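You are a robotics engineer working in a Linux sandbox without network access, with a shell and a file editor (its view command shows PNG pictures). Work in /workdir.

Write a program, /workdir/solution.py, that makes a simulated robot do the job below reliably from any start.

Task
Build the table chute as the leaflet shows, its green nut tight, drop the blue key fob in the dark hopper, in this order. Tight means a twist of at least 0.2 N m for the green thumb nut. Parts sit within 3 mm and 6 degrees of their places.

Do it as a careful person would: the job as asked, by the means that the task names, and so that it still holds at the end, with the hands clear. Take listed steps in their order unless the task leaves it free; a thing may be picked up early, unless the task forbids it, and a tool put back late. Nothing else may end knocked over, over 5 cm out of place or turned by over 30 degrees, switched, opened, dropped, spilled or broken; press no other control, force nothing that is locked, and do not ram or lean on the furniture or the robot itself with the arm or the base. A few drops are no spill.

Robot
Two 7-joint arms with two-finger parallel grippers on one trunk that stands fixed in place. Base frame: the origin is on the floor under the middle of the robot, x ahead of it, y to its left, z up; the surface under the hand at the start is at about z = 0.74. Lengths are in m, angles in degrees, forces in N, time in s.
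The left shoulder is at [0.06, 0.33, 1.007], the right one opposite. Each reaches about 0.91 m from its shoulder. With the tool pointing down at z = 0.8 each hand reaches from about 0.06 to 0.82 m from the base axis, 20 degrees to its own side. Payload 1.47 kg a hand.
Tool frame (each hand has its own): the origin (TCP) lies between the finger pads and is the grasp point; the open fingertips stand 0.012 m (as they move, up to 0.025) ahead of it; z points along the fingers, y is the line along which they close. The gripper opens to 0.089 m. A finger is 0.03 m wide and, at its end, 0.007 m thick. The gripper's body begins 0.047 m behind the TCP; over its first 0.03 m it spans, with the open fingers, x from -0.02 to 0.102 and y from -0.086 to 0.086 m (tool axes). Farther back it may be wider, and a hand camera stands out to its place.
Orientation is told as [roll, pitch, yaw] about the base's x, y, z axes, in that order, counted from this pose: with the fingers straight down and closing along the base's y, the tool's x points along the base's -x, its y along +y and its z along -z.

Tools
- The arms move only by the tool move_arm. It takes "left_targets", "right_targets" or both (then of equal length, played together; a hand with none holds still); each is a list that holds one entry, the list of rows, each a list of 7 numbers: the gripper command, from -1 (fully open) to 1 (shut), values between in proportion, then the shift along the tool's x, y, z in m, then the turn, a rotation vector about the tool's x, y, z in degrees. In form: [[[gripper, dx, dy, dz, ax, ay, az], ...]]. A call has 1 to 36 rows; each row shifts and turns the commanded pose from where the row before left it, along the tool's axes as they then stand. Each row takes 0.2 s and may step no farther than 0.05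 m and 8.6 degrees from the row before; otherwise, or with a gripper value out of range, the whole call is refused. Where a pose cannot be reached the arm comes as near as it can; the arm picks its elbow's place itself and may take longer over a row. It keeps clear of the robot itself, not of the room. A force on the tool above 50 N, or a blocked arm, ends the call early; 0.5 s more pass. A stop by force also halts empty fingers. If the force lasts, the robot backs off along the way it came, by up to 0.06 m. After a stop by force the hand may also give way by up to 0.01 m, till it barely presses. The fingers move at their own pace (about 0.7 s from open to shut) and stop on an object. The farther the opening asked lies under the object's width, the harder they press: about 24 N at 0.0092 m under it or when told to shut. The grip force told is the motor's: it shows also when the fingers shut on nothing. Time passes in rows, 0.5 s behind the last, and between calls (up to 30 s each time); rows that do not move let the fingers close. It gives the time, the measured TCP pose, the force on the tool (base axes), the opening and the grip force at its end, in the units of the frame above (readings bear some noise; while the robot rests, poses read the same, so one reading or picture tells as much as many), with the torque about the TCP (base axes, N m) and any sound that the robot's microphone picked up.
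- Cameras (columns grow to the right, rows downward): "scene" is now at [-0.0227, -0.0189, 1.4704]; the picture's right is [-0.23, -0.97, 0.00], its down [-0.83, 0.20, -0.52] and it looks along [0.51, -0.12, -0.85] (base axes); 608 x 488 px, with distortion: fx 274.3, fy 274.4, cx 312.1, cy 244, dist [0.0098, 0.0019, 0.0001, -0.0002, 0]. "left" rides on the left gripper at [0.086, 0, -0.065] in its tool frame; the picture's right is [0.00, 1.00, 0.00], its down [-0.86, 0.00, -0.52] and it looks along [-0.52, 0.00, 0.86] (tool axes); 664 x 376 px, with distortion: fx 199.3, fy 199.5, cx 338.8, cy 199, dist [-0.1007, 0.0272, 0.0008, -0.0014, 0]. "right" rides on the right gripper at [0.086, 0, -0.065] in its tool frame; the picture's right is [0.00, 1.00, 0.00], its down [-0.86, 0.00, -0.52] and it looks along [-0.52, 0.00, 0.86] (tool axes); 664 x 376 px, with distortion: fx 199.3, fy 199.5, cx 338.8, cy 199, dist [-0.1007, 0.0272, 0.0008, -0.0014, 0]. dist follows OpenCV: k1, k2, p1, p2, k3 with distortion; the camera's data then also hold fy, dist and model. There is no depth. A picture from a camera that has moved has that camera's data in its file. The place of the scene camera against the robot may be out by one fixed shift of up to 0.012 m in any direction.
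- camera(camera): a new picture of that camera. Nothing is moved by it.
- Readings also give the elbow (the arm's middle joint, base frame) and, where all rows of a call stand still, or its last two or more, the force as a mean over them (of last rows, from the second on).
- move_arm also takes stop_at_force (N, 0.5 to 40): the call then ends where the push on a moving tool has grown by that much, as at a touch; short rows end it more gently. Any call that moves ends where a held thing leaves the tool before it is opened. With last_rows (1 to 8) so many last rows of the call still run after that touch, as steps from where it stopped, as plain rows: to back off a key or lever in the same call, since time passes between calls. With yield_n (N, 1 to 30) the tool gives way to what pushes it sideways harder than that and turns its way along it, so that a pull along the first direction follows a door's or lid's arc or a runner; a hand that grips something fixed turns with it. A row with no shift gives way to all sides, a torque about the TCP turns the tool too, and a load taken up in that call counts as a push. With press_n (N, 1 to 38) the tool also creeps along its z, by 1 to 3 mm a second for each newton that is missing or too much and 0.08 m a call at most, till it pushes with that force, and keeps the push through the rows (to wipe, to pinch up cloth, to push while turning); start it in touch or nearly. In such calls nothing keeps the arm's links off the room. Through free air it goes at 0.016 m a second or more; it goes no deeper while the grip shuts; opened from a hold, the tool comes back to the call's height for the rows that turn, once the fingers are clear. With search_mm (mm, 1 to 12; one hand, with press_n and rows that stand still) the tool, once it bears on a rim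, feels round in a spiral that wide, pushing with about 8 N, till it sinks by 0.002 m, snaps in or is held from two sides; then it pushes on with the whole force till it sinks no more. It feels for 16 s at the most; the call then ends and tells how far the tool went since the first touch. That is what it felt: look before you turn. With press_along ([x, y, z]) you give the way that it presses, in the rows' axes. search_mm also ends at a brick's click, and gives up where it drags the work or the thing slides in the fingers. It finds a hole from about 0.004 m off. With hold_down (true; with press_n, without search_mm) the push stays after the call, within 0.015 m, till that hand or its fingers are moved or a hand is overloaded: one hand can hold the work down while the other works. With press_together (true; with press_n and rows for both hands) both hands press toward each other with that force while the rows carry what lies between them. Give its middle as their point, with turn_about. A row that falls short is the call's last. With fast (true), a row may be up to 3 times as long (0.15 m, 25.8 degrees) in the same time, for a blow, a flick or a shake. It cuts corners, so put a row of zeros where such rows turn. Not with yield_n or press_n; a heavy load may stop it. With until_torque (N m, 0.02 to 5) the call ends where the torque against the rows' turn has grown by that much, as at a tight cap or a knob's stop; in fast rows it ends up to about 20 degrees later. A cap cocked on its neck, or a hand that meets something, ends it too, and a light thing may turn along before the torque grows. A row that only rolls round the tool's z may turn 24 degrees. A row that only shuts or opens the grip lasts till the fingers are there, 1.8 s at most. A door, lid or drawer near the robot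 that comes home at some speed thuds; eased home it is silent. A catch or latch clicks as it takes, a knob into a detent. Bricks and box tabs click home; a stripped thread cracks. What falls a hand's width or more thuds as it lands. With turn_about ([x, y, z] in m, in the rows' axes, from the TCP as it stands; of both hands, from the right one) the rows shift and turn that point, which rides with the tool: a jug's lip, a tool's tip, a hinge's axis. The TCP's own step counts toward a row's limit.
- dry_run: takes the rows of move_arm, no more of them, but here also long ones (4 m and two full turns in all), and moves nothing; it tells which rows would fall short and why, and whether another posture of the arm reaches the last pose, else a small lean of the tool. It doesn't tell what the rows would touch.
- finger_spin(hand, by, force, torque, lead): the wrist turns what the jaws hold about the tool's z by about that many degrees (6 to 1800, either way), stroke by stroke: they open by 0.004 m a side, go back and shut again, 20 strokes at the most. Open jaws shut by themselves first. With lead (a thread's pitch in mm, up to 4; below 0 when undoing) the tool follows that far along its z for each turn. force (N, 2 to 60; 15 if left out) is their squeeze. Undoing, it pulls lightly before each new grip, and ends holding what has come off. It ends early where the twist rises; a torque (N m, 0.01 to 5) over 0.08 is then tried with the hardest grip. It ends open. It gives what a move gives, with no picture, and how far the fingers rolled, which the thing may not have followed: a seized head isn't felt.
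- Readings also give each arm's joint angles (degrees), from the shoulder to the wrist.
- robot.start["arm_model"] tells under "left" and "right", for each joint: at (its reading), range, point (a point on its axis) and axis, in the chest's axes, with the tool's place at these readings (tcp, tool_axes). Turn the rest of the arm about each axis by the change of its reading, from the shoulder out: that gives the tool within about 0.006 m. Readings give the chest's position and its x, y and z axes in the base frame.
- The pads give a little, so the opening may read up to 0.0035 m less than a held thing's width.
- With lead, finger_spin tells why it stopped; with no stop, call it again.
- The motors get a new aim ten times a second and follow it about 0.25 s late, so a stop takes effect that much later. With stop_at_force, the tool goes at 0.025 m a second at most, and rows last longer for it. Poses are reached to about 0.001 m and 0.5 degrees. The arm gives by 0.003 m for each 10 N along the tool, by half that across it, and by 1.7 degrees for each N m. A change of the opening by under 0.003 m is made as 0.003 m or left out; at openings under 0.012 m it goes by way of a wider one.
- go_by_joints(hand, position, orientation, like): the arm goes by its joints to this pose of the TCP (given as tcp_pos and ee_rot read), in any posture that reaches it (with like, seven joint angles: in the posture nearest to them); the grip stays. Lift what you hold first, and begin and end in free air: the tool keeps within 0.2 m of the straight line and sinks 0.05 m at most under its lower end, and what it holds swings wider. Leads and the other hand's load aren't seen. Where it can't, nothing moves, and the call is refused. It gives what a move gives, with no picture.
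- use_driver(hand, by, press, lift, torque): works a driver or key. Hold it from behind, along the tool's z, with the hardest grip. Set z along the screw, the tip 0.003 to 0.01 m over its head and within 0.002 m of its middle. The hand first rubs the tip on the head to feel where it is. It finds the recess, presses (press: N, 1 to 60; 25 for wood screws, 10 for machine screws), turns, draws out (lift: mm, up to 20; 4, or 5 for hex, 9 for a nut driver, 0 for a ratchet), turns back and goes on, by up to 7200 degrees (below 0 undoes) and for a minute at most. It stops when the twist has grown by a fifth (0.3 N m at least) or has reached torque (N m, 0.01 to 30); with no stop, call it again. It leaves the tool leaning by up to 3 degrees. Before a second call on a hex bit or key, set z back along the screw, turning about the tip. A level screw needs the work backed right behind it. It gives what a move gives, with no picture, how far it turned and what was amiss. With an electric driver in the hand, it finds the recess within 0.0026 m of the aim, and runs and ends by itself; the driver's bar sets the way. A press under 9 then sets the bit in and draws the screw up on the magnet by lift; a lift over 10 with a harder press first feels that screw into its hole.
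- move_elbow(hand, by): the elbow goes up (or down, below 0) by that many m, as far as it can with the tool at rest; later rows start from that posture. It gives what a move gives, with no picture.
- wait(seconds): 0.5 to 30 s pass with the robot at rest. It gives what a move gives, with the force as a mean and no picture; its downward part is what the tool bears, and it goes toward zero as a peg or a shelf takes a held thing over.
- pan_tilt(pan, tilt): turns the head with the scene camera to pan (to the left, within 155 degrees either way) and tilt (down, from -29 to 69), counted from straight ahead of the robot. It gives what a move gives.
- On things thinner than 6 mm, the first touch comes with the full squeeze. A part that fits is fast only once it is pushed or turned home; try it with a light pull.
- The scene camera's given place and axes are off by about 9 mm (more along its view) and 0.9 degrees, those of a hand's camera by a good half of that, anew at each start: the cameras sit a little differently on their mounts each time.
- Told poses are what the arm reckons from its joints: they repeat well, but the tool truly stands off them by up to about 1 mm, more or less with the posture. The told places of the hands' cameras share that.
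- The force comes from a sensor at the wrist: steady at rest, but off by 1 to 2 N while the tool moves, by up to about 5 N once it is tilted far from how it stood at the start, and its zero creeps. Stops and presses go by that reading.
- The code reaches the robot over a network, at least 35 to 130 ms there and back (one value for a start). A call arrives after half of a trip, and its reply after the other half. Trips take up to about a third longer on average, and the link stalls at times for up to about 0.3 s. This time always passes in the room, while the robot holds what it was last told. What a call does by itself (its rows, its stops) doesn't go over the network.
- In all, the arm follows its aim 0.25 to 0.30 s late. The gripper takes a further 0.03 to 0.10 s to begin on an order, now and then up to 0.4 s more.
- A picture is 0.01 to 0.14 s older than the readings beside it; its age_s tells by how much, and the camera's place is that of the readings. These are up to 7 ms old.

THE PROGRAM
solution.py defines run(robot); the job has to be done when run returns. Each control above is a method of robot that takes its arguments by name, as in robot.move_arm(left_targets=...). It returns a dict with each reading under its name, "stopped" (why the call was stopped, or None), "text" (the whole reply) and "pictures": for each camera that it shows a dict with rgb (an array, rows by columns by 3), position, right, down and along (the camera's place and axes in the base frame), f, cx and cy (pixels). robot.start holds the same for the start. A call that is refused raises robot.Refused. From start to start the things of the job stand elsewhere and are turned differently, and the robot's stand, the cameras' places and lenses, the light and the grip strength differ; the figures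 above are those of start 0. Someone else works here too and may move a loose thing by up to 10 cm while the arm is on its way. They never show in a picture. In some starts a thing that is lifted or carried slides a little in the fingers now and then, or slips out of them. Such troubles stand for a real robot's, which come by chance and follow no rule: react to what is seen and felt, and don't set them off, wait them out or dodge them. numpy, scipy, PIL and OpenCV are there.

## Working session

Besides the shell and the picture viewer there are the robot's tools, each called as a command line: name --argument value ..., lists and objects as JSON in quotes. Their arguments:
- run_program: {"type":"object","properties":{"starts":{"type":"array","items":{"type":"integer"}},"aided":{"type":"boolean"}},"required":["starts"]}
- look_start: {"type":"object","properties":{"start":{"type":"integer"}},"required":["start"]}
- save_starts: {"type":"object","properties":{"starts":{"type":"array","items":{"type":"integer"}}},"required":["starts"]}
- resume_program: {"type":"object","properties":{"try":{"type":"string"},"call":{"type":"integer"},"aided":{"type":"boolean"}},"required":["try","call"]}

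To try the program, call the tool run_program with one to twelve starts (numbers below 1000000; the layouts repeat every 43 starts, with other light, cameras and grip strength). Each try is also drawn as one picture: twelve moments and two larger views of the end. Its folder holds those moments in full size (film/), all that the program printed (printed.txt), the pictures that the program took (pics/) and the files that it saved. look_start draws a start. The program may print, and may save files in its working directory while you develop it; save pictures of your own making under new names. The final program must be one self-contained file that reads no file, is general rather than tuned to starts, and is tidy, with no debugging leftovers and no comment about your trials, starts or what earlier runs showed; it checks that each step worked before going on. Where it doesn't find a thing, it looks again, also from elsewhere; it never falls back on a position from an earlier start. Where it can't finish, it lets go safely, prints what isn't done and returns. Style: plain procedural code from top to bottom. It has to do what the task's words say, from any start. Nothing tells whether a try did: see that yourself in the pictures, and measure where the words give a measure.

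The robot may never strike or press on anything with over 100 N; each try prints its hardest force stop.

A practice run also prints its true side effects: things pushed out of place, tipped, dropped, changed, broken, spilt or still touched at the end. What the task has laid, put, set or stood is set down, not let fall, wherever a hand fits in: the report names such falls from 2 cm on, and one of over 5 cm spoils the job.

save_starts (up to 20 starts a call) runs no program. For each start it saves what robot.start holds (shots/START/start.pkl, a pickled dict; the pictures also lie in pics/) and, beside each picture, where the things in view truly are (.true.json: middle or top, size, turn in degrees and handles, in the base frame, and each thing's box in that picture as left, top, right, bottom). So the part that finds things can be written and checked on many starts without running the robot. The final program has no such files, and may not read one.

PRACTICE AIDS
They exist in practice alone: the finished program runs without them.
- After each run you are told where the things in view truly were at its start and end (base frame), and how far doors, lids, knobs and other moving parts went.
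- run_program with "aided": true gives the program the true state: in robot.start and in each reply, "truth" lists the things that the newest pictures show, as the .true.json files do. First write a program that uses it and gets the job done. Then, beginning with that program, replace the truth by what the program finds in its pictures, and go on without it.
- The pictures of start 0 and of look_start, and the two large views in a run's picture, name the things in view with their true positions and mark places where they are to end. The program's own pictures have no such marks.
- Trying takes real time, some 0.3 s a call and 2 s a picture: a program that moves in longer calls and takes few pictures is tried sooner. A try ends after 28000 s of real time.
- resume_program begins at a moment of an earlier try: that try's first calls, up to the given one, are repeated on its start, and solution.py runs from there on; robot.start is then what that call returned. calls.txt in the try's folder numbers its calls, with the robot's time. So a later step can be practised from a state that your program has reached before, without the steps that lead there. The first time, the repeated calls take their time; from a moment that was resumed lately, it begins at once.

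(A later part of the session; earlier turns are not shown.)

```bash
cd /workdir; cat src/j_work.py
```

```text
# ---------------------------------------------------------------- keeping track of things

def plays_of(name):
    """How a part may sit besides just as it was put: the guard leaning in its slot, the sign beside its slot."""
    return [np.eye(4)] + {"guard": [turn("x", -4)], "sign": [shift(y=0.0085), shift(y=-0.0085)]}.get(name, [])


def find_again(name, views, near=None):
    """Looks for a thing where it last was, in its rack and then on the table."""
    guesses = [PLACES[name] @ play for play in plays_of(name)] if name in PLACES else []
    for board, racked in RACKED.items():
        if name in racked and (board in PLACES and follow(board, views) or find_board(board, views)):
            guesses.append(PLACES[board] @ shift(racked[name] * MM, 0, BOARD_TOP * MM))
    return find(name, views, near, guesses)


def search_near(robot, name, spot):
    """Looks from four sides of a spot for a thing, and for the loose things round it that are off their places."""
    views = look_round(robot, nearest_hand(spot), spot, 0.96, 0.07)
    moved = {other: PLACES.pop(other) for other in loose_near(name, [spot]) if other != "dish" and not follow(other, views)}
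    found = find_again(name, views, spot)
    for other, place in moved.items():
        if not find(other, views, middle_of(other, place)):
            PLACES[other] = place
    return found


def search_for(robot, name):
    """Looks for a thing where it last was, then over the whole table, lower each time, and close to what shows there."""
    if name in PLACES and search_near(robot, name, middle_of(name)):
        return True
    for plan in SURVEYS:
        views = survey(robot, *plan)
        spots = [middle_of(name)] if find_again(name, views) else likely_spots(name, views, STANCES[name][1], None)[:2]
        if any(search_near(robot, name, spot) for spot in spots):
            return True
    return False


def suppose_nut_hidden():
    """Takes a nut that shows nowhere to lie under the guard, if that is propped up on nothing known."""
    if "nut" not in PLACES and "guard" in PLACES:
        middle = middle_of("guard")
        if middle[2] - middle_of("guard", rested("guard", PLACES["guard"]))[2] > 0.004:
            PLACES["nut"] = set_at("nut", STANCES["nut"][0], ground_under(middle))


def fit_in_hand(pose, views, stiffness, reaches):
    """Fits the held thing to views from its hand's camera; gives (support, pose), the pose in the tool's frame."""
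    name, fingers = HELD["name"], hand_model(views[0]["width"], True)
    riding = [dict(view, told=inverse(view["tool"]) @ view["told"]) for view in views]
    pose = fit(MODELS[name], pose, riding, stiffness, [(fingers, np.eye(4))], reaches, True)
    share = colour_shares(name, views[0]["tool"] @ pose, views[:1], [(fingers, views[0]["tool"])], True)[0]
    return support(MODELS[name], pose, riding, [(fingers, np.eye(4))], True) - 0.5 * (1 - share), pose


def has_slid(views):
    """Whether the held thing clearly sits otherwise than thought. Its hold is refined if not, and renewed if two views agree."""
    model, gripped, down = MODELS[HELD["name"]], inverse(HELD["hold"]), -views[0]["tool"][2, :3]
    pinch = shift(z=(fingertip(views[0]["width"]) - 10) * MM)
    steady, firm = fit_in_hand(gripped, views, stiffness_of((6, 1, 0.1), (0.03, 0.2, 0.03)), (4, 3, 2, 2))
    sliding = stiffness_of((0.6, 0.3, 1.5), (0.03, 2, 0.03), lever=pinch[:3, 3] - carry(gripped, model["middle"]))
    results = []
    for drop, angle in np.mgrid[0:0.037:0.004, -8:9:4].reshape(2, -1).T:
        start = shift(*drop * down) @ pinch @ turn("y", angle) @ inverse(pinch) @ gripped
        backing, pose = fit_in_hand(start, views, sliding, (6, 4, 3, 2))
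        distance, angle = apart(inverse(gripped) @ pinch, inverse(pose) @ pinch)
        results.append((backing - np.clip(10 * (distance - 0.005), 0, 0.1) - 0.015 * max(angle - 5, 0), pose))
    backing, slid = max(results, key=lambda entry: entry[0])
    moved = np.linalg.norm(carry(slid, model["corners"]) - carry(firm, model["corners"]), axis=1).max()
    clear = moved > 0.0025 and backing > max(steady + (0.13 if len(views) == 1 else 0.08), 0.3)
    if len(views) > 1 or not clear:
        HELD["hold"] = inverse(slid if clear else between(gripped, firm, 0.4))
    return clear


def plate_offset(view):
    """The shift by which this view sees the plate off its place; it makes up for the arm's and the camera's errors."""
    model, place = MODELS["plate"], PLACES["plate"]
    blockers = blockers_for("plate") + [(MODELS[HELD["name"]], held_pose(view["tool"]))]
    pose = fit(model, place, [view], stiffness_of((1, 1, 0.01), (0.005, 0.005, 0.005)), blockers)
    return pose @ inverse(place)


def sits_home(name, views):
    """Whether the views show a part in its place."""
    backing, pose = max((settle(name, PLACES[name] @ play, views, (4, 3, 2)) for play in plays_of(name)),
                        key=lambda entry: entry[0])
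    return (backing > 0.33 and min(colour_shares(name, pose, views, blockers_for(name))) > 0.3
            and np.less(apart(pose, PLACES[name]), (0.004, 8)).all())


def comes_down(robot):
    """Whether the dropped fob has run down the chute, and into the dish if that stands at its foot."""
    del PLACES["fob"]
    foot, reach = PLACES["plate"][:3, 3], np.inf
    views = look_round(robot, nearest_hand(foot), foot, 0.96, 0.07)
    if "dish" in PLACES and follow("dish", views, 0.3) and np.linalg.norm((middle_of("dish") - foot)[:2]) < 0.05:
        foot, reach = middle_of("dish"), DISH_WALL
    if any(np.linalg.norm(spot - foot[:2]) < reach for spot in coloured_spots(views, "blue", 0.03, 0.02, foot)[:1]):
        return True
    return search_for(robot, "fob") and np.linalg.norm((middle_of("fob") - foot)[:2]) < reach


# ---------------------------------------------------------------- taking

FALLEN = []                         # the things that have slipped out of the fingers


def still_held(robot, move):
    """Whether the fingers, shut anew, stand on the thing. If they don't, it has fallen somewhere under the hand."""
    hand = move["hand"]
    set_grip(robot, hand, 0)
    if abs(width_of(hand) - move["width"]) < min(4, 0.6 * move["width"]):
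        return True
    if HELD:
        FALLEN.append(move["name"])
        PLACES[move["name"]] = set_at(move["name"], STANCES[move["name"]][0], ground_under(tool_of(hand)[:3, 3]))
        HELD.clear()
    return False


def let_go(robot, hand, opening, way):
    glide(robot, hand, tool_of(hand))
    set_grip(robot, hand, opening)
    glide(robot, hand, shift(*way) @ AIMS[hand], stop_at_force=8)


def take(robot, move):
    """Comes to a thing with two looks, grips it and lifts it. Tells "held", "lost" or "again" for a new plan."""
    name, hand, (opening, way) = move["name"], move["hand"], move["coming"]
    planned = PLACES[name]
    tool = planned @ move["hold"]
    if use(robot, hand):
        set_grip(robot, hand, opening)
    if BUSY["hand"] != hand or not travel(robot, hand, shift(*way) @ tool):
        FAILED.append((hand, tool))
        return "again"
    for share, least in ((0.5, SEEN), (0, 0.3)):
        if not follow(name, [look(robot, hand)], least):
            FAILED.append((hand, tool))
            return "lost"
        if np.linalg.norm(middle_of(name) - middle_of(name, planned)) > 0.005 or apart(planned, PLACES[name])[1] > 7:
            return "again"
        tool = PLACES[name] @ move["hold"]
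        reached = glide(robot, hand, shift(*way * (share + 0.4)) @ tool, shift(*way * share) @ tool, stop_at_force=5)
        if not reached:
            break
    if not (reached and still_held(robot, move)):
        FAILED.append((hand, tool))
        let_go(robot, hand, opening, way)
        return "lost"
    HELD.update(name=name, hold=move["hold"])
    del PLACES[name]
    glide(robot, hand, raised(tool, LIFT), stop_at_force=15)
    return "held" if still_held(robot, move) else "lost"


# ---------------------------------------------------------------- putting

def height_over(hand, goal):
    return middle_of(HELD["name"], held_pose(tool_of(hand)))[2] - middle_of(HELD["name"], goal)[2]


def touch_down(robot, hand, goal, depth):
    """Lowers the held thing, slowly from just above the mouth of its seat on, till it touches."""
    tool = goal @ HELD["hold"]
    if glide(robot, hand, raised(tool, depth + 0.006), stop_at_force=4):
        glide(robot, hand, raised(tool, -0.006), pace=0.003, stop_at_force=4)


def tap_round(robot, hand, goal, reach):
    """Sets the held part down on spots ever farther round its aim till it sinks. A loose pillar would go along with a rub."""
    rim = height_over(hand, goal)
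    for k in range(1, 25):
        tool = shift(*0.13 * reach * MM * k ** 0.5 * turn("z", 137.5 * k)[:3, 0]) @ goal @ HELD["hold"]
        glide(robot, hand, raised(tool_of(hand), 0.003), raised(tool, rim + 0.003))
        glide(robot, hand, raised(tool, -0.006), pace=0.003, stop_at_force=5)
        if height_over(hand, goal) < rim - 0.004:
            break


def feel_home(robot, hand, goal, depth, reach):
    """Lowers the held part and feels round for its seat if it stands on the rim; tells whether it is in."""
    touch_down(robot, hand, goal, depth)
    if height_over(hand, goal) > depth + 0.009:
        return False
    if height_over(hand, goal) > 0.003:
        press_down(robot, hand, 7)
    if HELD["name"] in PILLAR_UNDER and height_over(hand, goal) > depth - 0.005:
        tap_round(robot, hand, goal, reach)
    elif height_over(hand, goal) > 0.003:
        press_down(robot, hand, 12, search_mm=reach)
    if height_over(hand, goal) < depth - 0.005:
        press_down(robot, hand, 14)
    return -0.008 < height_over(hand, goal) < (0.008 if HELD["name"] == "hopper" else depth - 0.005)


def thread_holds(robot, hand):
    """Whether the held nut resists a light pull."""
    start = tool_of(hand)
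    holds = not glide(robot, hand, raised(start, 0.005), pace=0.002, stop_at_force=3)
    glide(robot, hand, start, pace=0.002, stop_at_force=4)
    return holds


def start_thread(robot, hand, goal, depth, reach):
    """Sets the nut on the stud's tip and feels round if need be; tells whether the thread has taken it.

    A nut that has fallen may be upside down. Then it slips all the way down the stud, and that is noted in the hold.
    """
    touch_down(robot, hand, goal, depth)
    height, holds = height_over(hand, goal), thread_holds(robot, hand)
    if not holds and height > THREAD / 2:
        press_down(robot, hand, 8, search_mm=reach)
        height, holds = height_over(hand, goal), thread_holds(robot, hand)
    if not holds and height < THREAD / 2 and "nut" in FALLEN:
        HELD["hold"] = turned_over("nut") @ HELD["hold"]
    return holds


def twist_on(hand, axis):
    """The torque (N m) about an upright axis that works against screwing down."""
    return READING[hand + "_moment"][2] + np.cross(tool_of(hand)[:3, 3] - axis, force_of(hand))[2]


def screw_poses(axis, start, first, last):
    return [screwed(axis, degrees) @ start for degrees in np.linspace(first, last, int(abs(last - first) / 7.9) + 2)[1:]]


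def creep_round(robot, hand, axis, stroke, zero):
    """Turns the snug nut on in small steps; gives the highest twist that has lasted for three of them, and the highest of all."""
    start, twists = AIMS[hand], [0, 0]
    for degrees in range(3, min(stroke, 45) + 1, 3):
        glide(robot, hand, screwed(axis, degrees) @ start)
        twists.append(twist_on(hand, axis) - zero)
        if np.mean(twists[-3:]) > 1.4 * TIGHT or twists[-1] > 2.2 * TIGHT:
            break
    return np.convolve(twists, np.ones(3) / 3).max(), max(twists)


def tighten(robot, move):
    """Screws the nut down stroke by stroke, and once it is snug in small steps; tells whether it is home and tight.

    The twist has to last well over its mark or, where the fingers slip before that, pass the mark in three strokes.
    """
    hand, start, stud = move["hand"], AIMS[move["hand"]], middle_of("nut", move["goal"])
    axis = stud + np.clip(middle_of("nut", held_pose(start)) - stud, -MM, MM)
    lowest = carry(start, hand_model(NUT_OPENING, True)["corners"])[:, 2].min()
    home = raised(start, move["goal"][2, 3] + OVER_ARM - lowest)
    stroke, turned, snug, passes = max(stroke_from(hand, home), 30), 0, False, 0
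    for _ in range(12 * 360 // stroke):
        zero = twist_on(hand, axis)
        set_grip(robot, hand, 0)
        if snug:
            lasting, peak = creep_round(robot, hand, axis, stroke, zero)
            snug, passes = peak > 0.7 * TIGHT, passes + (peak > 1.05 * TIGHT)
            if lasting > 1.4 * TIGHT or passes == 3:
                return turned > 4 * 360
        else:
            snug = not glide(robot, hand, *screw_poses(axis, start, 0, stroke), until_torque=0.7 * TIGHT)
        degrees = apart(start, tool_of(hand))[1]
        turned += degrees
        set_grip(robot, hand, NUT_OPENING)
        start = raised(home, max(THREAD - PITCH * turned / 360, 0))
        glide(robot, hand, *screw_poses(axis, start, degrees, 0))
        if apart(start, tool_of(hand))[0] > 1.3 * MM:
            AIMS[hand] = tool_of(hand)
            glide(robot, hand, start)
    return passes > 0


def lower(robot, move, view, reach):
    """Brings the held thing down to its goal from where it hovers; tells whether it is there."""
    name, hand = move["name"], move["hand"]
    if not move["home"]:
        touch_down(robot, hand, move["goal"], 0.004)
        return height_over(hand, move["goal"]) < 0.012
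    goal, depth = plate_offset(view) @ move["goal"], seat_of(name)[1]
    if name == "fob":
        glide(robot, hand, raised(goal, depth) @ HELD["hold"], goal @ HELD["hold"], stop_at_force=4)
        return height_over(hand, goal) < depth / 2
    return (start_thread if name == "nut" else feel_home)(robot, hand, goal, depth, reach)


def carry_to_goal(robot, move):
    """Brings the held thing to its goal, or else to a rest on the table; gives the move that ended there, or None."""
    hand, misses, slid = move["hand"], 0, False
    for _ in range(9):
        arrived = travel(robot, hand, hover_over(move) @ HELD["hold"])
        if not still_held(robot, move):
            return None
        view = look(robot, hand)
        slid = has_slid([view]) and not slid
        if slid:
            glide(robot, hand, *[pose for pose, _ in ladder(hand, tool_of(hand), joints_of(hand))[1:2]])
            has_slid([view, look(robot, hand)])
        else:
            if arrived and lower(robot, move, view, 4 + 3 * misses):
                return move
            if arrived:
                glide(robot, hand, raised(tool_of(hand), move["rise"] - height_over(hand, move["goal"])), stop_at_force=15)
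            misses += 1
            FAILED.append((hand, move["goal"] @ HELD["hold"]))
        move = misses < 5 and goal_for_held(move, misses < 3)
        if not move:
            break
    return None


def set_down(robot, hand):
    """Lowers whatever the hand still holds onto what lies under it, and lets go."""
    if HELD:
        glide(robot, hand, raised(tool_of(hand), TABLE_Z - tool_of(hand)[2, 3]), stop_at_force=4)
        PLACES[HELD["name"]] = held_pose(tool_of(hand))
        HELD.clear()
        let_go(robot, hand, openings(width_of(hand))[1], STAND_OFF * UP)


def put(robot, move):
    """Seats the held thing or sets it down, lets go and looks at it. Tells "home", "again", "lost" or "stuck"."""
    name, hand = move["name"], move["hand"]
    ended = carry_to_goal(robot, move)
    if ended is None:
        set_down(robot, hand)
        return "lost"
    tight = name != "nut" or not ended["home"] or tighten(robot, ended)
    PLACES[name] = ended["goal"]
    HELD.clear()
    let_go(robot, hand, *ended["going"])
    if not ended["home"]:
        return "again" if lies_level(name, PLACES[name]) and clearances(name, PLACES[name]).min() < 0.003 else "lost"
    if not tight:
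        return "stuck"
    if name == "fob":
        return "home" if comes_down(robot) else "again"
    views = [look(robot, hand)]
    if sits_home(name, views) or sits_home(name, views + look_round(robot, hand, middle_of(name), 0.96, 0.07)):
        return "home"
    return "stuck" if name == "nut" else "lost"


def shove(robot, move):
    """Pushes a thing along the ground with shut fingers. Tells "lost" for a part, which has to be looked at anew, or "again"."""
    name, hand, tool, way = move["name"], move["hand"], move["tool"], move["way"]
    if use(robot, hand):
        set_grip(robot, hand, 0)
    if BUSY["hand"] != hand or not travel(robot, hand, shift(*move["way out"]) @ tool):
        FAILED.append((hand, tool))
        return "again"
    SHOVED.append(name)
    if glide(robot, hand, raised(tool, 0.005), tool, stop_at_force=4):
        glide(robot, hand, shift(*way * (move["slack"] + move["length"])) @ tool, stop_at_force=10)
        PLACES[name] = shift(*way * max((tool_of(hand) - tool)[:3, 3] @ way - move["slack"], 0)) @ PLACES[name]
    glide(robot, hand, raised(tool, 0.005), shift(*move["way out"]) @ tool, stop_at_force=8)
    if name == "dish":
        follow(name, [look(robot, hand)])
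    return "again" if name == "dish" else "lost"


# ---------------------------------------------------------------- the job

def build(robot, name):
    """Brings one part home; tells whether that worked."""
    lost = None if name in PLACES else name
    FAILED.clear()
    for _ in range(14):
        if lost and not search_for(robot, lost):
            suppose_nut_hidden()
        move, lost = name in PLACES and next_move(name), None
        if not move:
            return False
        state = shove(robot, move) if "way" in move else take(robot, move)
        if state == "held":
            state = put(robot, move)
        if state in ("home", "stuck"):
            return state == "home"
        if state == "lost":
            lost = move["name"]
    return False


def take_stock(robot):
    """Finds all things, from afar first and then with close views of the plate, and again while a part is missing."""
    views = [make_view(hand, robot.start["pictures"][hand], tool_of(hand), width_of(hand)) for hand in HANDS]
    find_plate(views)
    use(robot, "left")
    views += survey(robot, *SURVEYS[0])
    find_plate(views)
    calibrate(views, ["plate"], (6, 6, 5, 4, 3, 2), False)
    calibrate(views, ["plate"], (5, 4, 3, 2))
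    find_leaflet(views)
    find_the_rest(views)
    for hand in sorted(HANDS, key=lambda hand: hand != BUSY["hand"]):
        views += look_round(robot, hand, carry(PLACES["plate"], np.array([-0.02, 0.08, 0])), 0.89, 0.03)
    calibrate(views, ["plate"], (3, 2, 2))
    find_the_rest(views)
    for plan in SURVEYS[1:]:
        if any(name not in PLACES for name in ORDER):
            views += survey(robot, *plan)
            find_the_rest(views)
    suppose_nut_hidden()


def run(robot):
    note(robot.start)
    for hand in HANDS:
        ARMS[hand], AIMS[hand] = arm_geometry(robot.start, hand), tool_of(hand)
        GRIPS[hand], MOUNTS[hand] = OPEN, np.eye(4)
    try:
        take_stock(robot)
        for name in ORDER:
            if not build(robot, name):
                break
            BUILT.append(name)
    except Exception as error:
        print("Stopped by an error:", repr(error))
        set_down(robot, BUSY["hand"])
    if len(BUILT) < len(ORDER):
        print("Not done:", ", ".join(ORDER[len(BUILT):]))
    park(robot, BUSY["hand"])
```

```bash
cd /workdir; cat src/f_motion.py src/i_route.py; cat dev/tail.py; cat dev/sum.py
```

```text
# ---------------------------------------------------------------- moving a hand

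OPEN = 89.0
SIDE = {"left": 1, "right": -1}
GIVE = 0.65 * MM                # how far a press drives the aim past the tool, for each newton
ARMS, GRIPS, READING = {}, {}, {}
AIMS = {}                       # the commanded pose of each tool; rows count from there
BUSY = {"hand": "right"}        # the hand that works; the other one is parked
HELD = {}                       # the name of what the busy hand holds, and its hold on it


def note(reply):
    READING.update(reply)
    return reply


def tool_of(hand):
    spin = Rotation.from_euler("xyz", READING[hand + "_ee_rot"], degrees=True)
    return pose_of(READING[hand + "_tcp_pos"], spin.as_matrix() @ FINGERS_DOWN)


def joints_of(hand):
    return np.array(READING[hand + "_joint angles"], float)


def width_of(hand):
    return READING[hand + "_grip_width"] / MM


def force_of(hand):
    return np.array(READING[hand + "_force"], float)


def between(start, end, share):
    """The pose at this share of the straight way from start to end."""
    return start @ from_step(share * to_step(inverse(start) @ end))


def row(hand, step=np.zeros(6)):
    return [float(1 - 2 * GRIPS[hand] / OPEN), *map(float, step[:3]), *map(float, np.degrees(step[3:]))]


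def send(robot, hand, rows, **guards):
    return note(robot.move_arm(**{hand + "_targets": [rows]}, **guards))


def glide(robot, hand, *targets, pace=0.045, **guards):
    """Moves the tool on straight lines through the targets; tells whether it got there unstopped."""
    poses = [AIMS[hand]]
    for target in targets:
        start = poses[-1]
        distance, angle = apart(start, target)
        count = int(max(distance / pace, angle / 8)) + 1
        poses += [between(start, target, (k + 1) / count) for k in range(count)]
    rows = [row(hand, to_step(inverse(a) @ b)) for a, b in zip(poses, poses[1:])] + [row(hand)] * bool(targets)
    free = all(not send(robot, hand, rows[first:first + 36], **guards)["stopped"] for first in range(0, len(rows), 36))
    distance, angle = apart(poses[-1], tool_of(hand))
    there = free and distance < 0.006 and angle < 4
    AIMS[hand] = poses[-1] if there else tool_of(hand)
    return there


def swing(robot, hand, target, joints, splits=3):
    """Moves the arm by its joints, in shorter legs if the robot refuses the whole; tells whether it got there."""
    angles = Rotation.from_matrix(target[:3, :3] @ FINGERS_DOWN).as_euler("xyz", degrees=True)
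    try:
        reply = note(robot.go_by_joints(hand=hand, position=target[:3, 3].tolist(), orientation=angles.tolist(),
                                        like=joints.tolist()))
    except robot.Refused:
        halfway = (joints_of(hand) + joints) / 2
        legs = ((arm_poses(ARMS[hand], halfway)[0][0], halfway), (target, joints))
        return splits > 0 and all(swing(robot, hand, *leg, splits - 1) for leg in legs)
    AIMS[hand] = tool_of(hand) if reply["stopped"] else target
    return not reply["stopped"]


def press_down(robot, hand, newtons, **guards):
    send(robot, hand, [row(hand)] * 5, press_n=newtons, press_along=(-tool_of(hand)[2, :3]).tolist(), **guards)
    AIMS[hand] = raised(tool_of(hand), -GIVE * np.clip(force_of(hand)[2], 0, newtons))


def set_grip(robot, hand, width):
    GRIPS[hand] = float(np.clip(width, 0, OPEN))
    send(robot, hand, [row(hand)])


def look(robot, hand):
    return make_view(hand, robot.camera(camera=hand)["pictures"][hand], tool_of(hand), width_of(hand))


def fingers_down(x, y, z, yaw):
    return shift(x, y, z) @ turn("z", yaw) @ pose_of(axes=FINGERS_DOWN)


# ---------------------------------------------------------------- routes through free air

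MARGIN, STRAY = 0.02, 0.03      # the room that a swing keeps, and how far the middle of a long one may stray


def held_pose(tool):
    return tool @ inverse(HELD["hold"])


def room_at(hand, tool, joints):
    """How far the arm, its hand and what it holds are from the table and all things."""
    solids = [(hand_model(width_of(hand)), tool)] + ([(BODIES[HELD["name"]], held_pose(tool))] if HELD else [])
    return min([room_for(model, pose, enough=MARGIN + STRAY) for model, pose in solids] + [forearm_room(hand, joints)])


def ladder(hand, tool, joints):
    """Poses that lead up and away from a pose step by step, each with its joint angles."""
    rungs, room = [(tool, joints)], room_at(hand, tool, joints)
    while len(rungs) < 11 and tool[2, 3] < 1.22:
        inward = unit((ARMS[hand]["shoulder"] - tool[:3, 3]) * (1, 1, 0))
        aside, options = np.cross(UP, inward), []
        for rank, way in enumerate((UP, -tool[:3, 2], UP + inward, UP - inward, inward, aside, -aside, -inward)):
            step = 0.04 * unit(way)
            posture = best_posture(ARMS[hand], shift(*step) @ tool, joints)[0]
            if posture is not None and np.abs(posture - joints).max() < 45:
                rooms = [room_at(hand, shift(*step * share) @ tool, posture) for share in (0.3, 0.65, 1)]
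                options.append((min(*rooms, room + MM, 0.008) - rank * 0.1 * MM, rooms[-1], step, posture))
                if min(rooms) >= min(room, 0.008):
                    break
        least, reached, step, posture = max(options, key=lambda entry: entry[0], default=(-np.inf,) * 4)
        if least < min(room - MM, 0.003):
            break
        tool, joints, room = shift(*step) @ tool, posture, reached
        rungs.append((tool, joints))
    return rungs


def swing_is_clear(hand, start, end, wary):
    """Whether the arm keeps its margin between two postures; a wary swing also stays near the straight line and may stray."""
    degrees, leeway = np.abs(end - start).max(), 0.04 if wary else 0.25
    path = np.linspace(start, end, int(degrees / 2.5) + 2)
    margins = MARGIN + wary * STRAY * min(degrees / 120, 1) * np.sin(np.linspace(0, np.pi, len(path)))
    tools = arm_poses(ARMS[hand], path)[0]
    places = tools[:, :3, 3]
    line = np.linspace(places[0], places[-1], 30)
    if (places[:, 2].min() < min(places[0, 2], places[-1, 2]) - leeway
            or np.linalg.norm(places[:, None] - line, axis=2).min(axis=1).max() > 0.13 + leeway):
        return False
    coarse_first = sorted(range(len(path)), key=lambda k: (k not in (0, len(path) - 1), k % 5))
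    return all(room_at(hand, tools[k], path[k]) > margins[k] - 1e-6 for k in coarse_first)


def swings_between(hand, start, end, detour, wary):
    """Clear swings from one posture to another as (pose, joints), straight or by way of a high pose; else None."""
    arm = ARMS[hand]
    last = (arm_poses(arm, end)[0][0], end)
    if not detour:
        return [last] if swing_is_clear(hand, start, end, wary) else None
    halfway = (start + end) / 2
    for height in (1.1, 1.2, 1.28):
        tool = arm_poses(arm, halfway)[0][0]
        tool = within_reach(hand, raised(tool, max(height - tool[2, 3], 0)))
        joints = best_posture(arm, tool, halfway)[0]
        if joints is not None and swing_is_clear(hand, start, joints, wary) and swing_is_clear(hand, joints, end, wary):
            return [(tool, joints), last]
    return None


def within_reach(hand, tool):
    """The pose, drawn level toward the middle of the arm's reach till the arm gets there with ease."""
    for _ in range(40):
        if best_posture(ARMS[hand], tool)[1] < 5:
            break
        tool = shift(*0.02 * unit(np.array([0.4, SIDE[hand] * 0.3, tool[2, 3]]) - tool[:3, 3])) @ tool
    return tool


def route_to(hand, target):
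    """The lowest clear route as (poses to climb through, swings, poses to sink through), or None."""
    joints = best_posture(ARMS[hand], target)[0]
    if joints is None or room_at(hand, target, joints) < -0.003:
        return None
    out, back = ladder(hand, tool_of(hand), joints_of(hand)), ladder(hand, target, joints)
    free_out, free_back = ([k for k, rung in enumerate(rungs) if room_at(hand, *rung) >= MARGIN] for rungs in (out, back))
    pairs = sorted(((i, j) for i in free_out for j in free_back), key=lambda pair: pair[0] ** 2 + pair[1] ** 2)
    for wary, detour in ((True, False), (True, True), (False, False), (False, True)):
        for i, j in pairs[::-1][:12] if detour else pairs:
            swings = swings_between(hand, out[i][1], back[j][1], detour, wary)
            if swings:
                return ([pose for pose, _ in out[1:i + 1]], swings[:-1] + [back[j]], [pose for pose, _ in back[:j][::-1]])
    return None


def is_next_door(hand, target):
    """Whether the straight way to the target is short, and no tighter than its ends."""
    distance, angle = apart(tool_of(hand), target)
    if distance > 0.06 or angle > 12:
        return False
    rooms = [room_at(hand, between(tool_of(hand), target, share), joints_of(hand)) for share in np.linspace(0, 1, 9)]
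    return distance < 0.012 or min(rooms) > max(min(rooms[0], rooms[-1], 0.008) - MM, 0)


def travel(robot, hand, target):
    """Brings the tool to the target through free air; tells whether it got there. Stopped on the way down, it backs out."""
    if is_next_door(hand, target):
        return glide(robot, hand, target, stop_at_force=6)
    climb, swings, sink = route_to(hand, target) or ([], [], [])
    if not (swings and glide(robot, hand, *climb) and all(swing(robot, hand, *stage) for stage in swings)):
        return False
    if glide(robot, hand, *sink[:-1]) and glide(robot, hand, *sink[-1:], stop_at_force=6):
        return True
    passed = np.argmin([apart(pose, tool_of(hand))[0] for pose in sink])
    glide(robot, hand, *sink[:passed][::-1], swings[-1][0])
    return False


def park(robot, hand):
    """Puts a hand up and aside, turned as it needs the least motion."""
    spots = [fingers_down(0.27, SIDE[hand] * 0.55, 1.13, yaw) for yaw in range(0, 360, 30)]
    spots.sort(key=lambda spot: best_posture(ARMS[hand], spot, joints_of(hand))[1])
    return any(travel(robot, hand, spot) for spot in spots[:3])


def use(robot, hand):
    """Makes this hand the busy one; tells whether the other is out of its way."""
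    if BUSY["hand"] != hand and park(robot, BUSY["hand"]):
        BUSY["hand"] = hand
    return BUSY["hand"] == hand


# ---------------------------------------------------------------- looking round

SURVEYS = (((0.225,), 1.08, 0.10, 0), ((0.12, 0.36), 1.0, 0.07, 40), ((0.08, 0.25, 0.42), 0.95, 0.04, 20))


def nearest_hand(spot):
    return min(HANDS, key=lambda hand: np.linalg.norm(ARMS[hand]["shoulder"] - spot))


def look_round(robot, hand, spot, height, back, twist=0):
    """Views of a spot on the table from four sides."""
    views = []
    if use(robot, hand):
        set_grip(robot, hand, OPEN)
        bearing = np.degrees(np.arctan2(*(spot - ARMS[hand]["shoulder"])[1::-1])) + twist
        turns = (50, 135, 225, 310) if SIDE[hand] * joints_of(hand)[6] < 0 else (310, 225, 135, 50)
        for degrees in turns:
            tool = fingers_down(*spot[:2], height, bearing + SIDE[hand] * degrees) @ shift(x=back)
            while room_for(hand_model(OPEN), within_reach(hand, tool)) < MARGIN and tool[2, 3] < 1.15:
                tool = raised(tool, 0.03)
            if travel(robot, hand, within_reach(hand, tool)):
                views.append(look(robot, hand))
    return views


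def survey(robot, distances, height, back, twist):
    """Views of the whole table, each half by the hand on its side, at these distances from the plate's middle."""
    views = []
    for hand in sorted(HANDS, key=lambda hand: hand != BUSY["hand"]):
        for distance in distances:
            spot = carry(PLACES["plate"], np.array([0.03, 0.075 + SIDE[hand] * distance, 0]))
            views += look_round(robot, hand, spot, height, back, twist)
    return views




# ---- development logging
import pickle as _pk, time as _tm, traceback as _tb
_LOG = open('dev.txt', 'w'); _SHOTS = []; _DEPTH = [0]; _TRUTH = {}; _CALLS = [0]; _INHAND = {}; _QUIET = []
np.set_printoptions(precision=1, suppress=True, linewidth=200)
_TN={"short pillar":"short pillar","medium pillar":"medium pillar","tall pillar":"tall pillar","low section":"low slide section","medium section":"medium slide section","high section":"high-walled slide section","hopper":"dark hopper","nut":"green thumb nut","guard":"orange dish guard","sign":"green sign","fob":"blue key fob","dish":"clear dish","print board":"print board","pillar board":"pillar board","leaflet":"chute leaflet"}
def _log(*a):
    print('%4d %6.1f ' % (_CALLS[0], READING.get('time', 0)) + '  ' * _DEPTH[0], *a, file=_LOG, flush=True)
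def _brief(x):
    if isinstance(x, dict):
        if 'coming' in x:
            a, b = (PLACES[x['name']] if x['name'] in PLACES else np.eye(4)) @ x['hold'], x['goal'] @ x['hold']
            return '<%s %s c%.1f w%.0f tilt %.0f/%.0f cam %.0f/%.0f open %.0f/%.0f>' % (x['name'], x['hand'], x['cost'], x['width'], tilt_of(a), tilt_of(b), heading(a), heading(b), x['coming'][0], x['going'][0]) + ('' if x['home'] else ' TABLE %s' % (x['goal'][:3, 3] * 1000))
        if 'way' in x: return '<SHOVE %s %s c%.1f tilt %.0f by %s>' % (x['name'], x['hand'], x['cost'], tilt_of(x['tool']), x['way'] * x['length'] * 1000)
        return 'view' if 'image' in x else 'dict'
    if isinstance(x, np.ndarray): return '%s y%.0f' % (x[:3, 3] * 1000, heading(x)) if x.shape == (4, 4) else str(x * 1000 if np.abs(x).max() < 2 else x)
    if isinstance(x, (list, tuple)): return '[%d]' % len(x) if len(x) > 3 or isinstance(x, list) else '(' + ','.join(map(_brief, x)) + ')'
    if isinstance(x, (float, np.floating)): return '%.3f' % x
    return '' if isinstance(x, _Robot) else str(x)
def _state(): return {**{k: v for k, v in PLACES.items()}, **({'held': HELD['hold']} if HELD else {})}
def _wrap(name, changes=False):
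    if name not in globals(): return
    f = globals()[name]
    def g(*a, **k):
        before, t = _state(), _tm.process_time()
        if name in ('take', 'put', 'search_for', 'tighten', 'shove'): _log(name, *map(_brief, a[:2]))
        _DEPTH[0] += 1
        if name == 'tighten': _QUIET.append(1)
        try: r = f(*a, **k)
        except Exception: _log(_tb.format_exc()); raise
        finally: _DEPTH[0] -= 1
        extra = ''
        if name == 'tighten': _QUIET.clear()
        if changes:
            for n, p in _state().items():
                if n in before and p is not before[n] and (n == 'plate' or n not in BUILT):
                    if n == 'held': d = to_step(inverse(p) @ before[n]); d[:3] = carry(inverse(p), MODELS[HELD['name']]['middle']) - carry(inverse(before[n]), MODELS[HELD['name']]['middle'])
                    else: d = np.r_[middle_of(n, p) - middle_of(n, before[n]), to_step(p @ inverse(before[n]))[3:]]
                    extra += ' %s%s' % (n, d * [1e3, 1e3, 1e3, 57.3, 57.3, 57.3])
        if name == 'feel_home': extra = 'seated-aim %s seated-global %s' % ((middle_of(HELD['name'], held_pose(tool_of(a[1]))) - middle_of(HELD['name'], a[2])) * 1000, (middle_of(HELD['name'], held_pose(tool_of(a[1]))) - middle_of(HELD['name'], homes_of(HELD['name'])[0])) * 1000)
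        if name == 'search_near':
            t0 = _TRUTH.get(_TN[a[1]], {})
            extra = 'true %s tilt %s' % (np.array(t0.get('centre', [0] * 3)) * 1000, t0.get('tilt')) + (' err %s tilt %.0f' % ((middle_of(a[1]) - t0.get('centre', 0)) * 1000, np.degrees(np.arccos(np.clip(PLACES[a[1]][2, 2], -1, 1)))) if r else '')
        if name == 'find_the_rest': extra = str([n for n in _TN if n not in PLACES])
        if name in ('follow', 'sits_home'): extra += ' sup %.2f' % settle(a[0], PLACES[a[0]], a[1])[0]
        if name == 'take_stock': extra = 'plate %s %.2f missing %s' % (PLACES['plate'][:2, 3] * 1000, heading(PLACES['plate']), [n for n in _TN if n not in PLACES])
        _log('=', name, _brief(r), extra, 'cpu%.0f' % (_tm.process_time() - t) if _tm.process_time() - t > 1 else '')
        return r
    globals()[name] = g
class _Robot:
    def __init__(s, r): s.r, s.start, s.Refused = r, r.start, r.Refused
    def __getattr__(s, n):
        def g(**k):
            _CALLS[0] += 1
            hand = k.get('hand') or k.get('camera') or ('left' if 'left_targets' in k else 'right')
            try: r = getattr(s.r, n)(**k)
            except s.r.Refused as e:
                _log('!REFUSED', n, e); raise
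            for t in r.get('truth') or []:
                t = t if isinstance(t, dict) else {}
                if 'centre' in t:
                    old = _TRUTH.get(t['name'])
                    if old and np.linalg.norm(np.subtract(old['centre'], t['centre'])) > 0.0025 and t['name'] != _TN.get(HELD.get('name')):
                        _log('#MOVED', t['name'], old['centre'], old['yaw'], '->', t['centre'], t['yaw'], t['tilt'])
                    _TRUTH[t['name']] = t
                    if t['name'] == _TN.get(HELD.get('name')) and n != 'camera' and not _QUIET:
                        T = pose_of(r[hand + '_tcp_pos'], Rotation.from_euler('xyz', r[hand + '_ee_rot'], degrees=True).as_matrix() @ FINGERS_DOWN)
                        now = carry(inverse(T), np.array(t['centre'])) * 1000
                        if _INHAND.get('name') == t['name'] and np.linalg.norm(now - _INHAND['at']) > 2.2:
                            _log('#SLID', t['name'], now - _INHAND['at'], 'gravity', -T[2, :3], 'tilt', _INHAND['tilt'], t['tilt'])
                        if _INHAND.get('name') != t['name'] or np.linalg.norm(now - _INHAND['at']) > 2.2: _INHAND.update(name=t['name'], at=now, tilt=t['tilt'])
            if not HELD: _INHAND.clear()
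            if n == 'camera':
                pic = {a: b for a, b in r['pictures'][hand].items() if a != 'rgb'}
                _SHOTS.append(dict(call=_CALLS[0], hand=hand, pic=pic, tool=tool_of(hand), width=width_of(hand), places=dict(PLACES), mounts=dict(MOUNTS), held=dict(HELD), built=list(BUILT), truth=r.get('truth'), reading={a: b for a, b in READING.items() if a not in ('pictures', 'truth', 'text', 'arm_model')}))
                t = _TRUTH.get(_TN.get(HELD.get('name')))
                _log('.look', hand, 'held err %s yaw %s tilt %s' % ((middle_of(HELD['name'], held_pose(tool_of(hand))) - t['centre']) * 1000, t['yaw'], t['tilt']) if t and r.get('truth') else '')
                return r
            rows = (k.get('left_targets') or k.get('right_targets') or [[]])[0]
            opts = {a: b for a, b in k.items() if a not in ('left_targets', 'right_targets', 'hand', 'position', 'orientation', 'like', 'press_along')}
            odd = ''
            if n == 'go_by_joints':
                odd = 'dt%.1f dq%.0f off%.0f' % (r['time'] - READING['time'], np.abs(np.subtract(k['like'], joints_of(hand))).max(), np.abs(np.subtract(k['like'], r[hand + '_joint angles'])).max())
            said = [l for l in r['text'].split('\n') if l.strip() and l.split(':')[0].strip() not in r]
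            _log('.' + n, hand[0], len(rows) or '', opts or '', odd, np.array(r[hand + '_tcp_pos']) * 1000, 'F', np.array(r[hand + '_force']), 'M%.2f nut %s %s' % (r[hand + '_moment'][2], _TRUTH.get(_TN['nut'], {}).get('yaw'), _TRUTH.get(_TN['nut'], {}).get('centre', [0] * 3)[2]) if HELD.get('name') == 'nut' else '', 'w%.1f' % (r[hand + '_grip_width'] * 1000), (r['stopped'] or '').split('; the commanded')[0].replace('the force on the tool changed by as much as was asked', 'touch').replace('stopped in ', '').replace(' (%s hand)' % hand, ''), ' | '.join(said)[:400],
                 {a: r[a] for a in r if a not in s.start and a not in ('stopped', 'text', 'truth') and not any(w in a for w in ('mean force', 'joints allow', 'stopped in'))} or '')
            return r
        return g
for _n in ('take', 'put', 'next_move', 'park', 'take_stock', 'search_for', 'search_near', 'tighten', 'feel_home', 'goal_for_held', 'start_thread', 'find_again', 'find_the_rest', 'shove', 'in_the_way', 'plate_offset', 'tap_round', 'creep_round', 'comes_down'): _wrap(_n)
for _n in ('follow', 'has_slid', 'sits_home'): _wrap(_n, True)
_run = run
def run(robot):
    try: _run(_Robot(robot))
    except Exception:
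        _log(_tb.format_exc()); print(_tb.format_exc()[-600:])
    _pk.dump(_SHOTS, open('shots.pkl', 'wb'))
"sum.py RUNPREFIX : the notable lines of the runs' logs"
import sys,glob,re,os
N=int(os.environ.get('N',24))
for d in sorted(glob.glob('runs/%s*'%sys.argv[1]),key=lambda d:int(re.sub(r'\D','',d.split('start')[1]))):
    L=open(d+'/dev.txt').read().split('\n');o=[];miss=[];tw=''
    for k,l in enumerate(L):
        s=re.sub(r'\s+',' ',l).strip();w=s.split(' ');t=' '.join(w[:1]+w[2:]).replace("'",'')
        m=re.search(r'= feel_home (\w+) seated-aim \[ ?(\S+) (\S+) ',s)
        if m: miss.append('%.1f'%(float(m[2])**2+float(m[3])**2)**.5+('' if m[1]=='True' else '!'))
        if '= tighten' in s: tw='nut %s M%s'%(w[4],re.search(r' M(\S+)',L[k-1])[1] if ' M' in L[k-1] else '?')
        if (re.search(r'#SLID|#MOVED|REFUSED|Traceback|Error|= (take|put) (again|lost|stuck)|= (has_slid) True|= (feel_home|start_thread|sits_home|follow|park|find_again|search_for) False|= search_near|#FAILED|  shove |SHOVE|= next_move None|= goal_for_held|TABLE.*cpu|left the|blocked|above 50|too high',s)
            or '= find_the_rest' in s and '[]' not in s or 'sound' in s or ('touch' in s and re.search(r"force': (5|6|8|10|15)\}",s))):
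            if '#MOVED dark hopper' in s and '0.98' in s.split('->')[0] and '0.98' in s.split('->')[1]: continue
            if '#MOVED' in s and re.search(r'fob|nut',s) and k>len(L)-40: continue
            if "#SLID" in s and (not os.environ.get("SLID") and ("INJECT" in L[k-1] or max(abs(float(x)) for x in re.search(r"\[(.*?)\]",s)[1].split())<3.4)) or "= put lost" in s: continue
            if "REFUSED" in s and o and "REFUSED" in o[-1]: o[-1]+=" "+w[0];continue
            o.append('  '+t[:int(sys.argv[2]) if len(sys.argv)>2 else 150])
    E=[l for l in L if re.match(r' *\d+ +\d+\.\d',l)][-1]
    print(d[5:],'calls',E.split()[0],'t',E.split()[1],'aim',' '.join(miss),tw);print('\n'.join(o[:N]+(['  ...']+o[-4:] if len(o)>N else [])))
```

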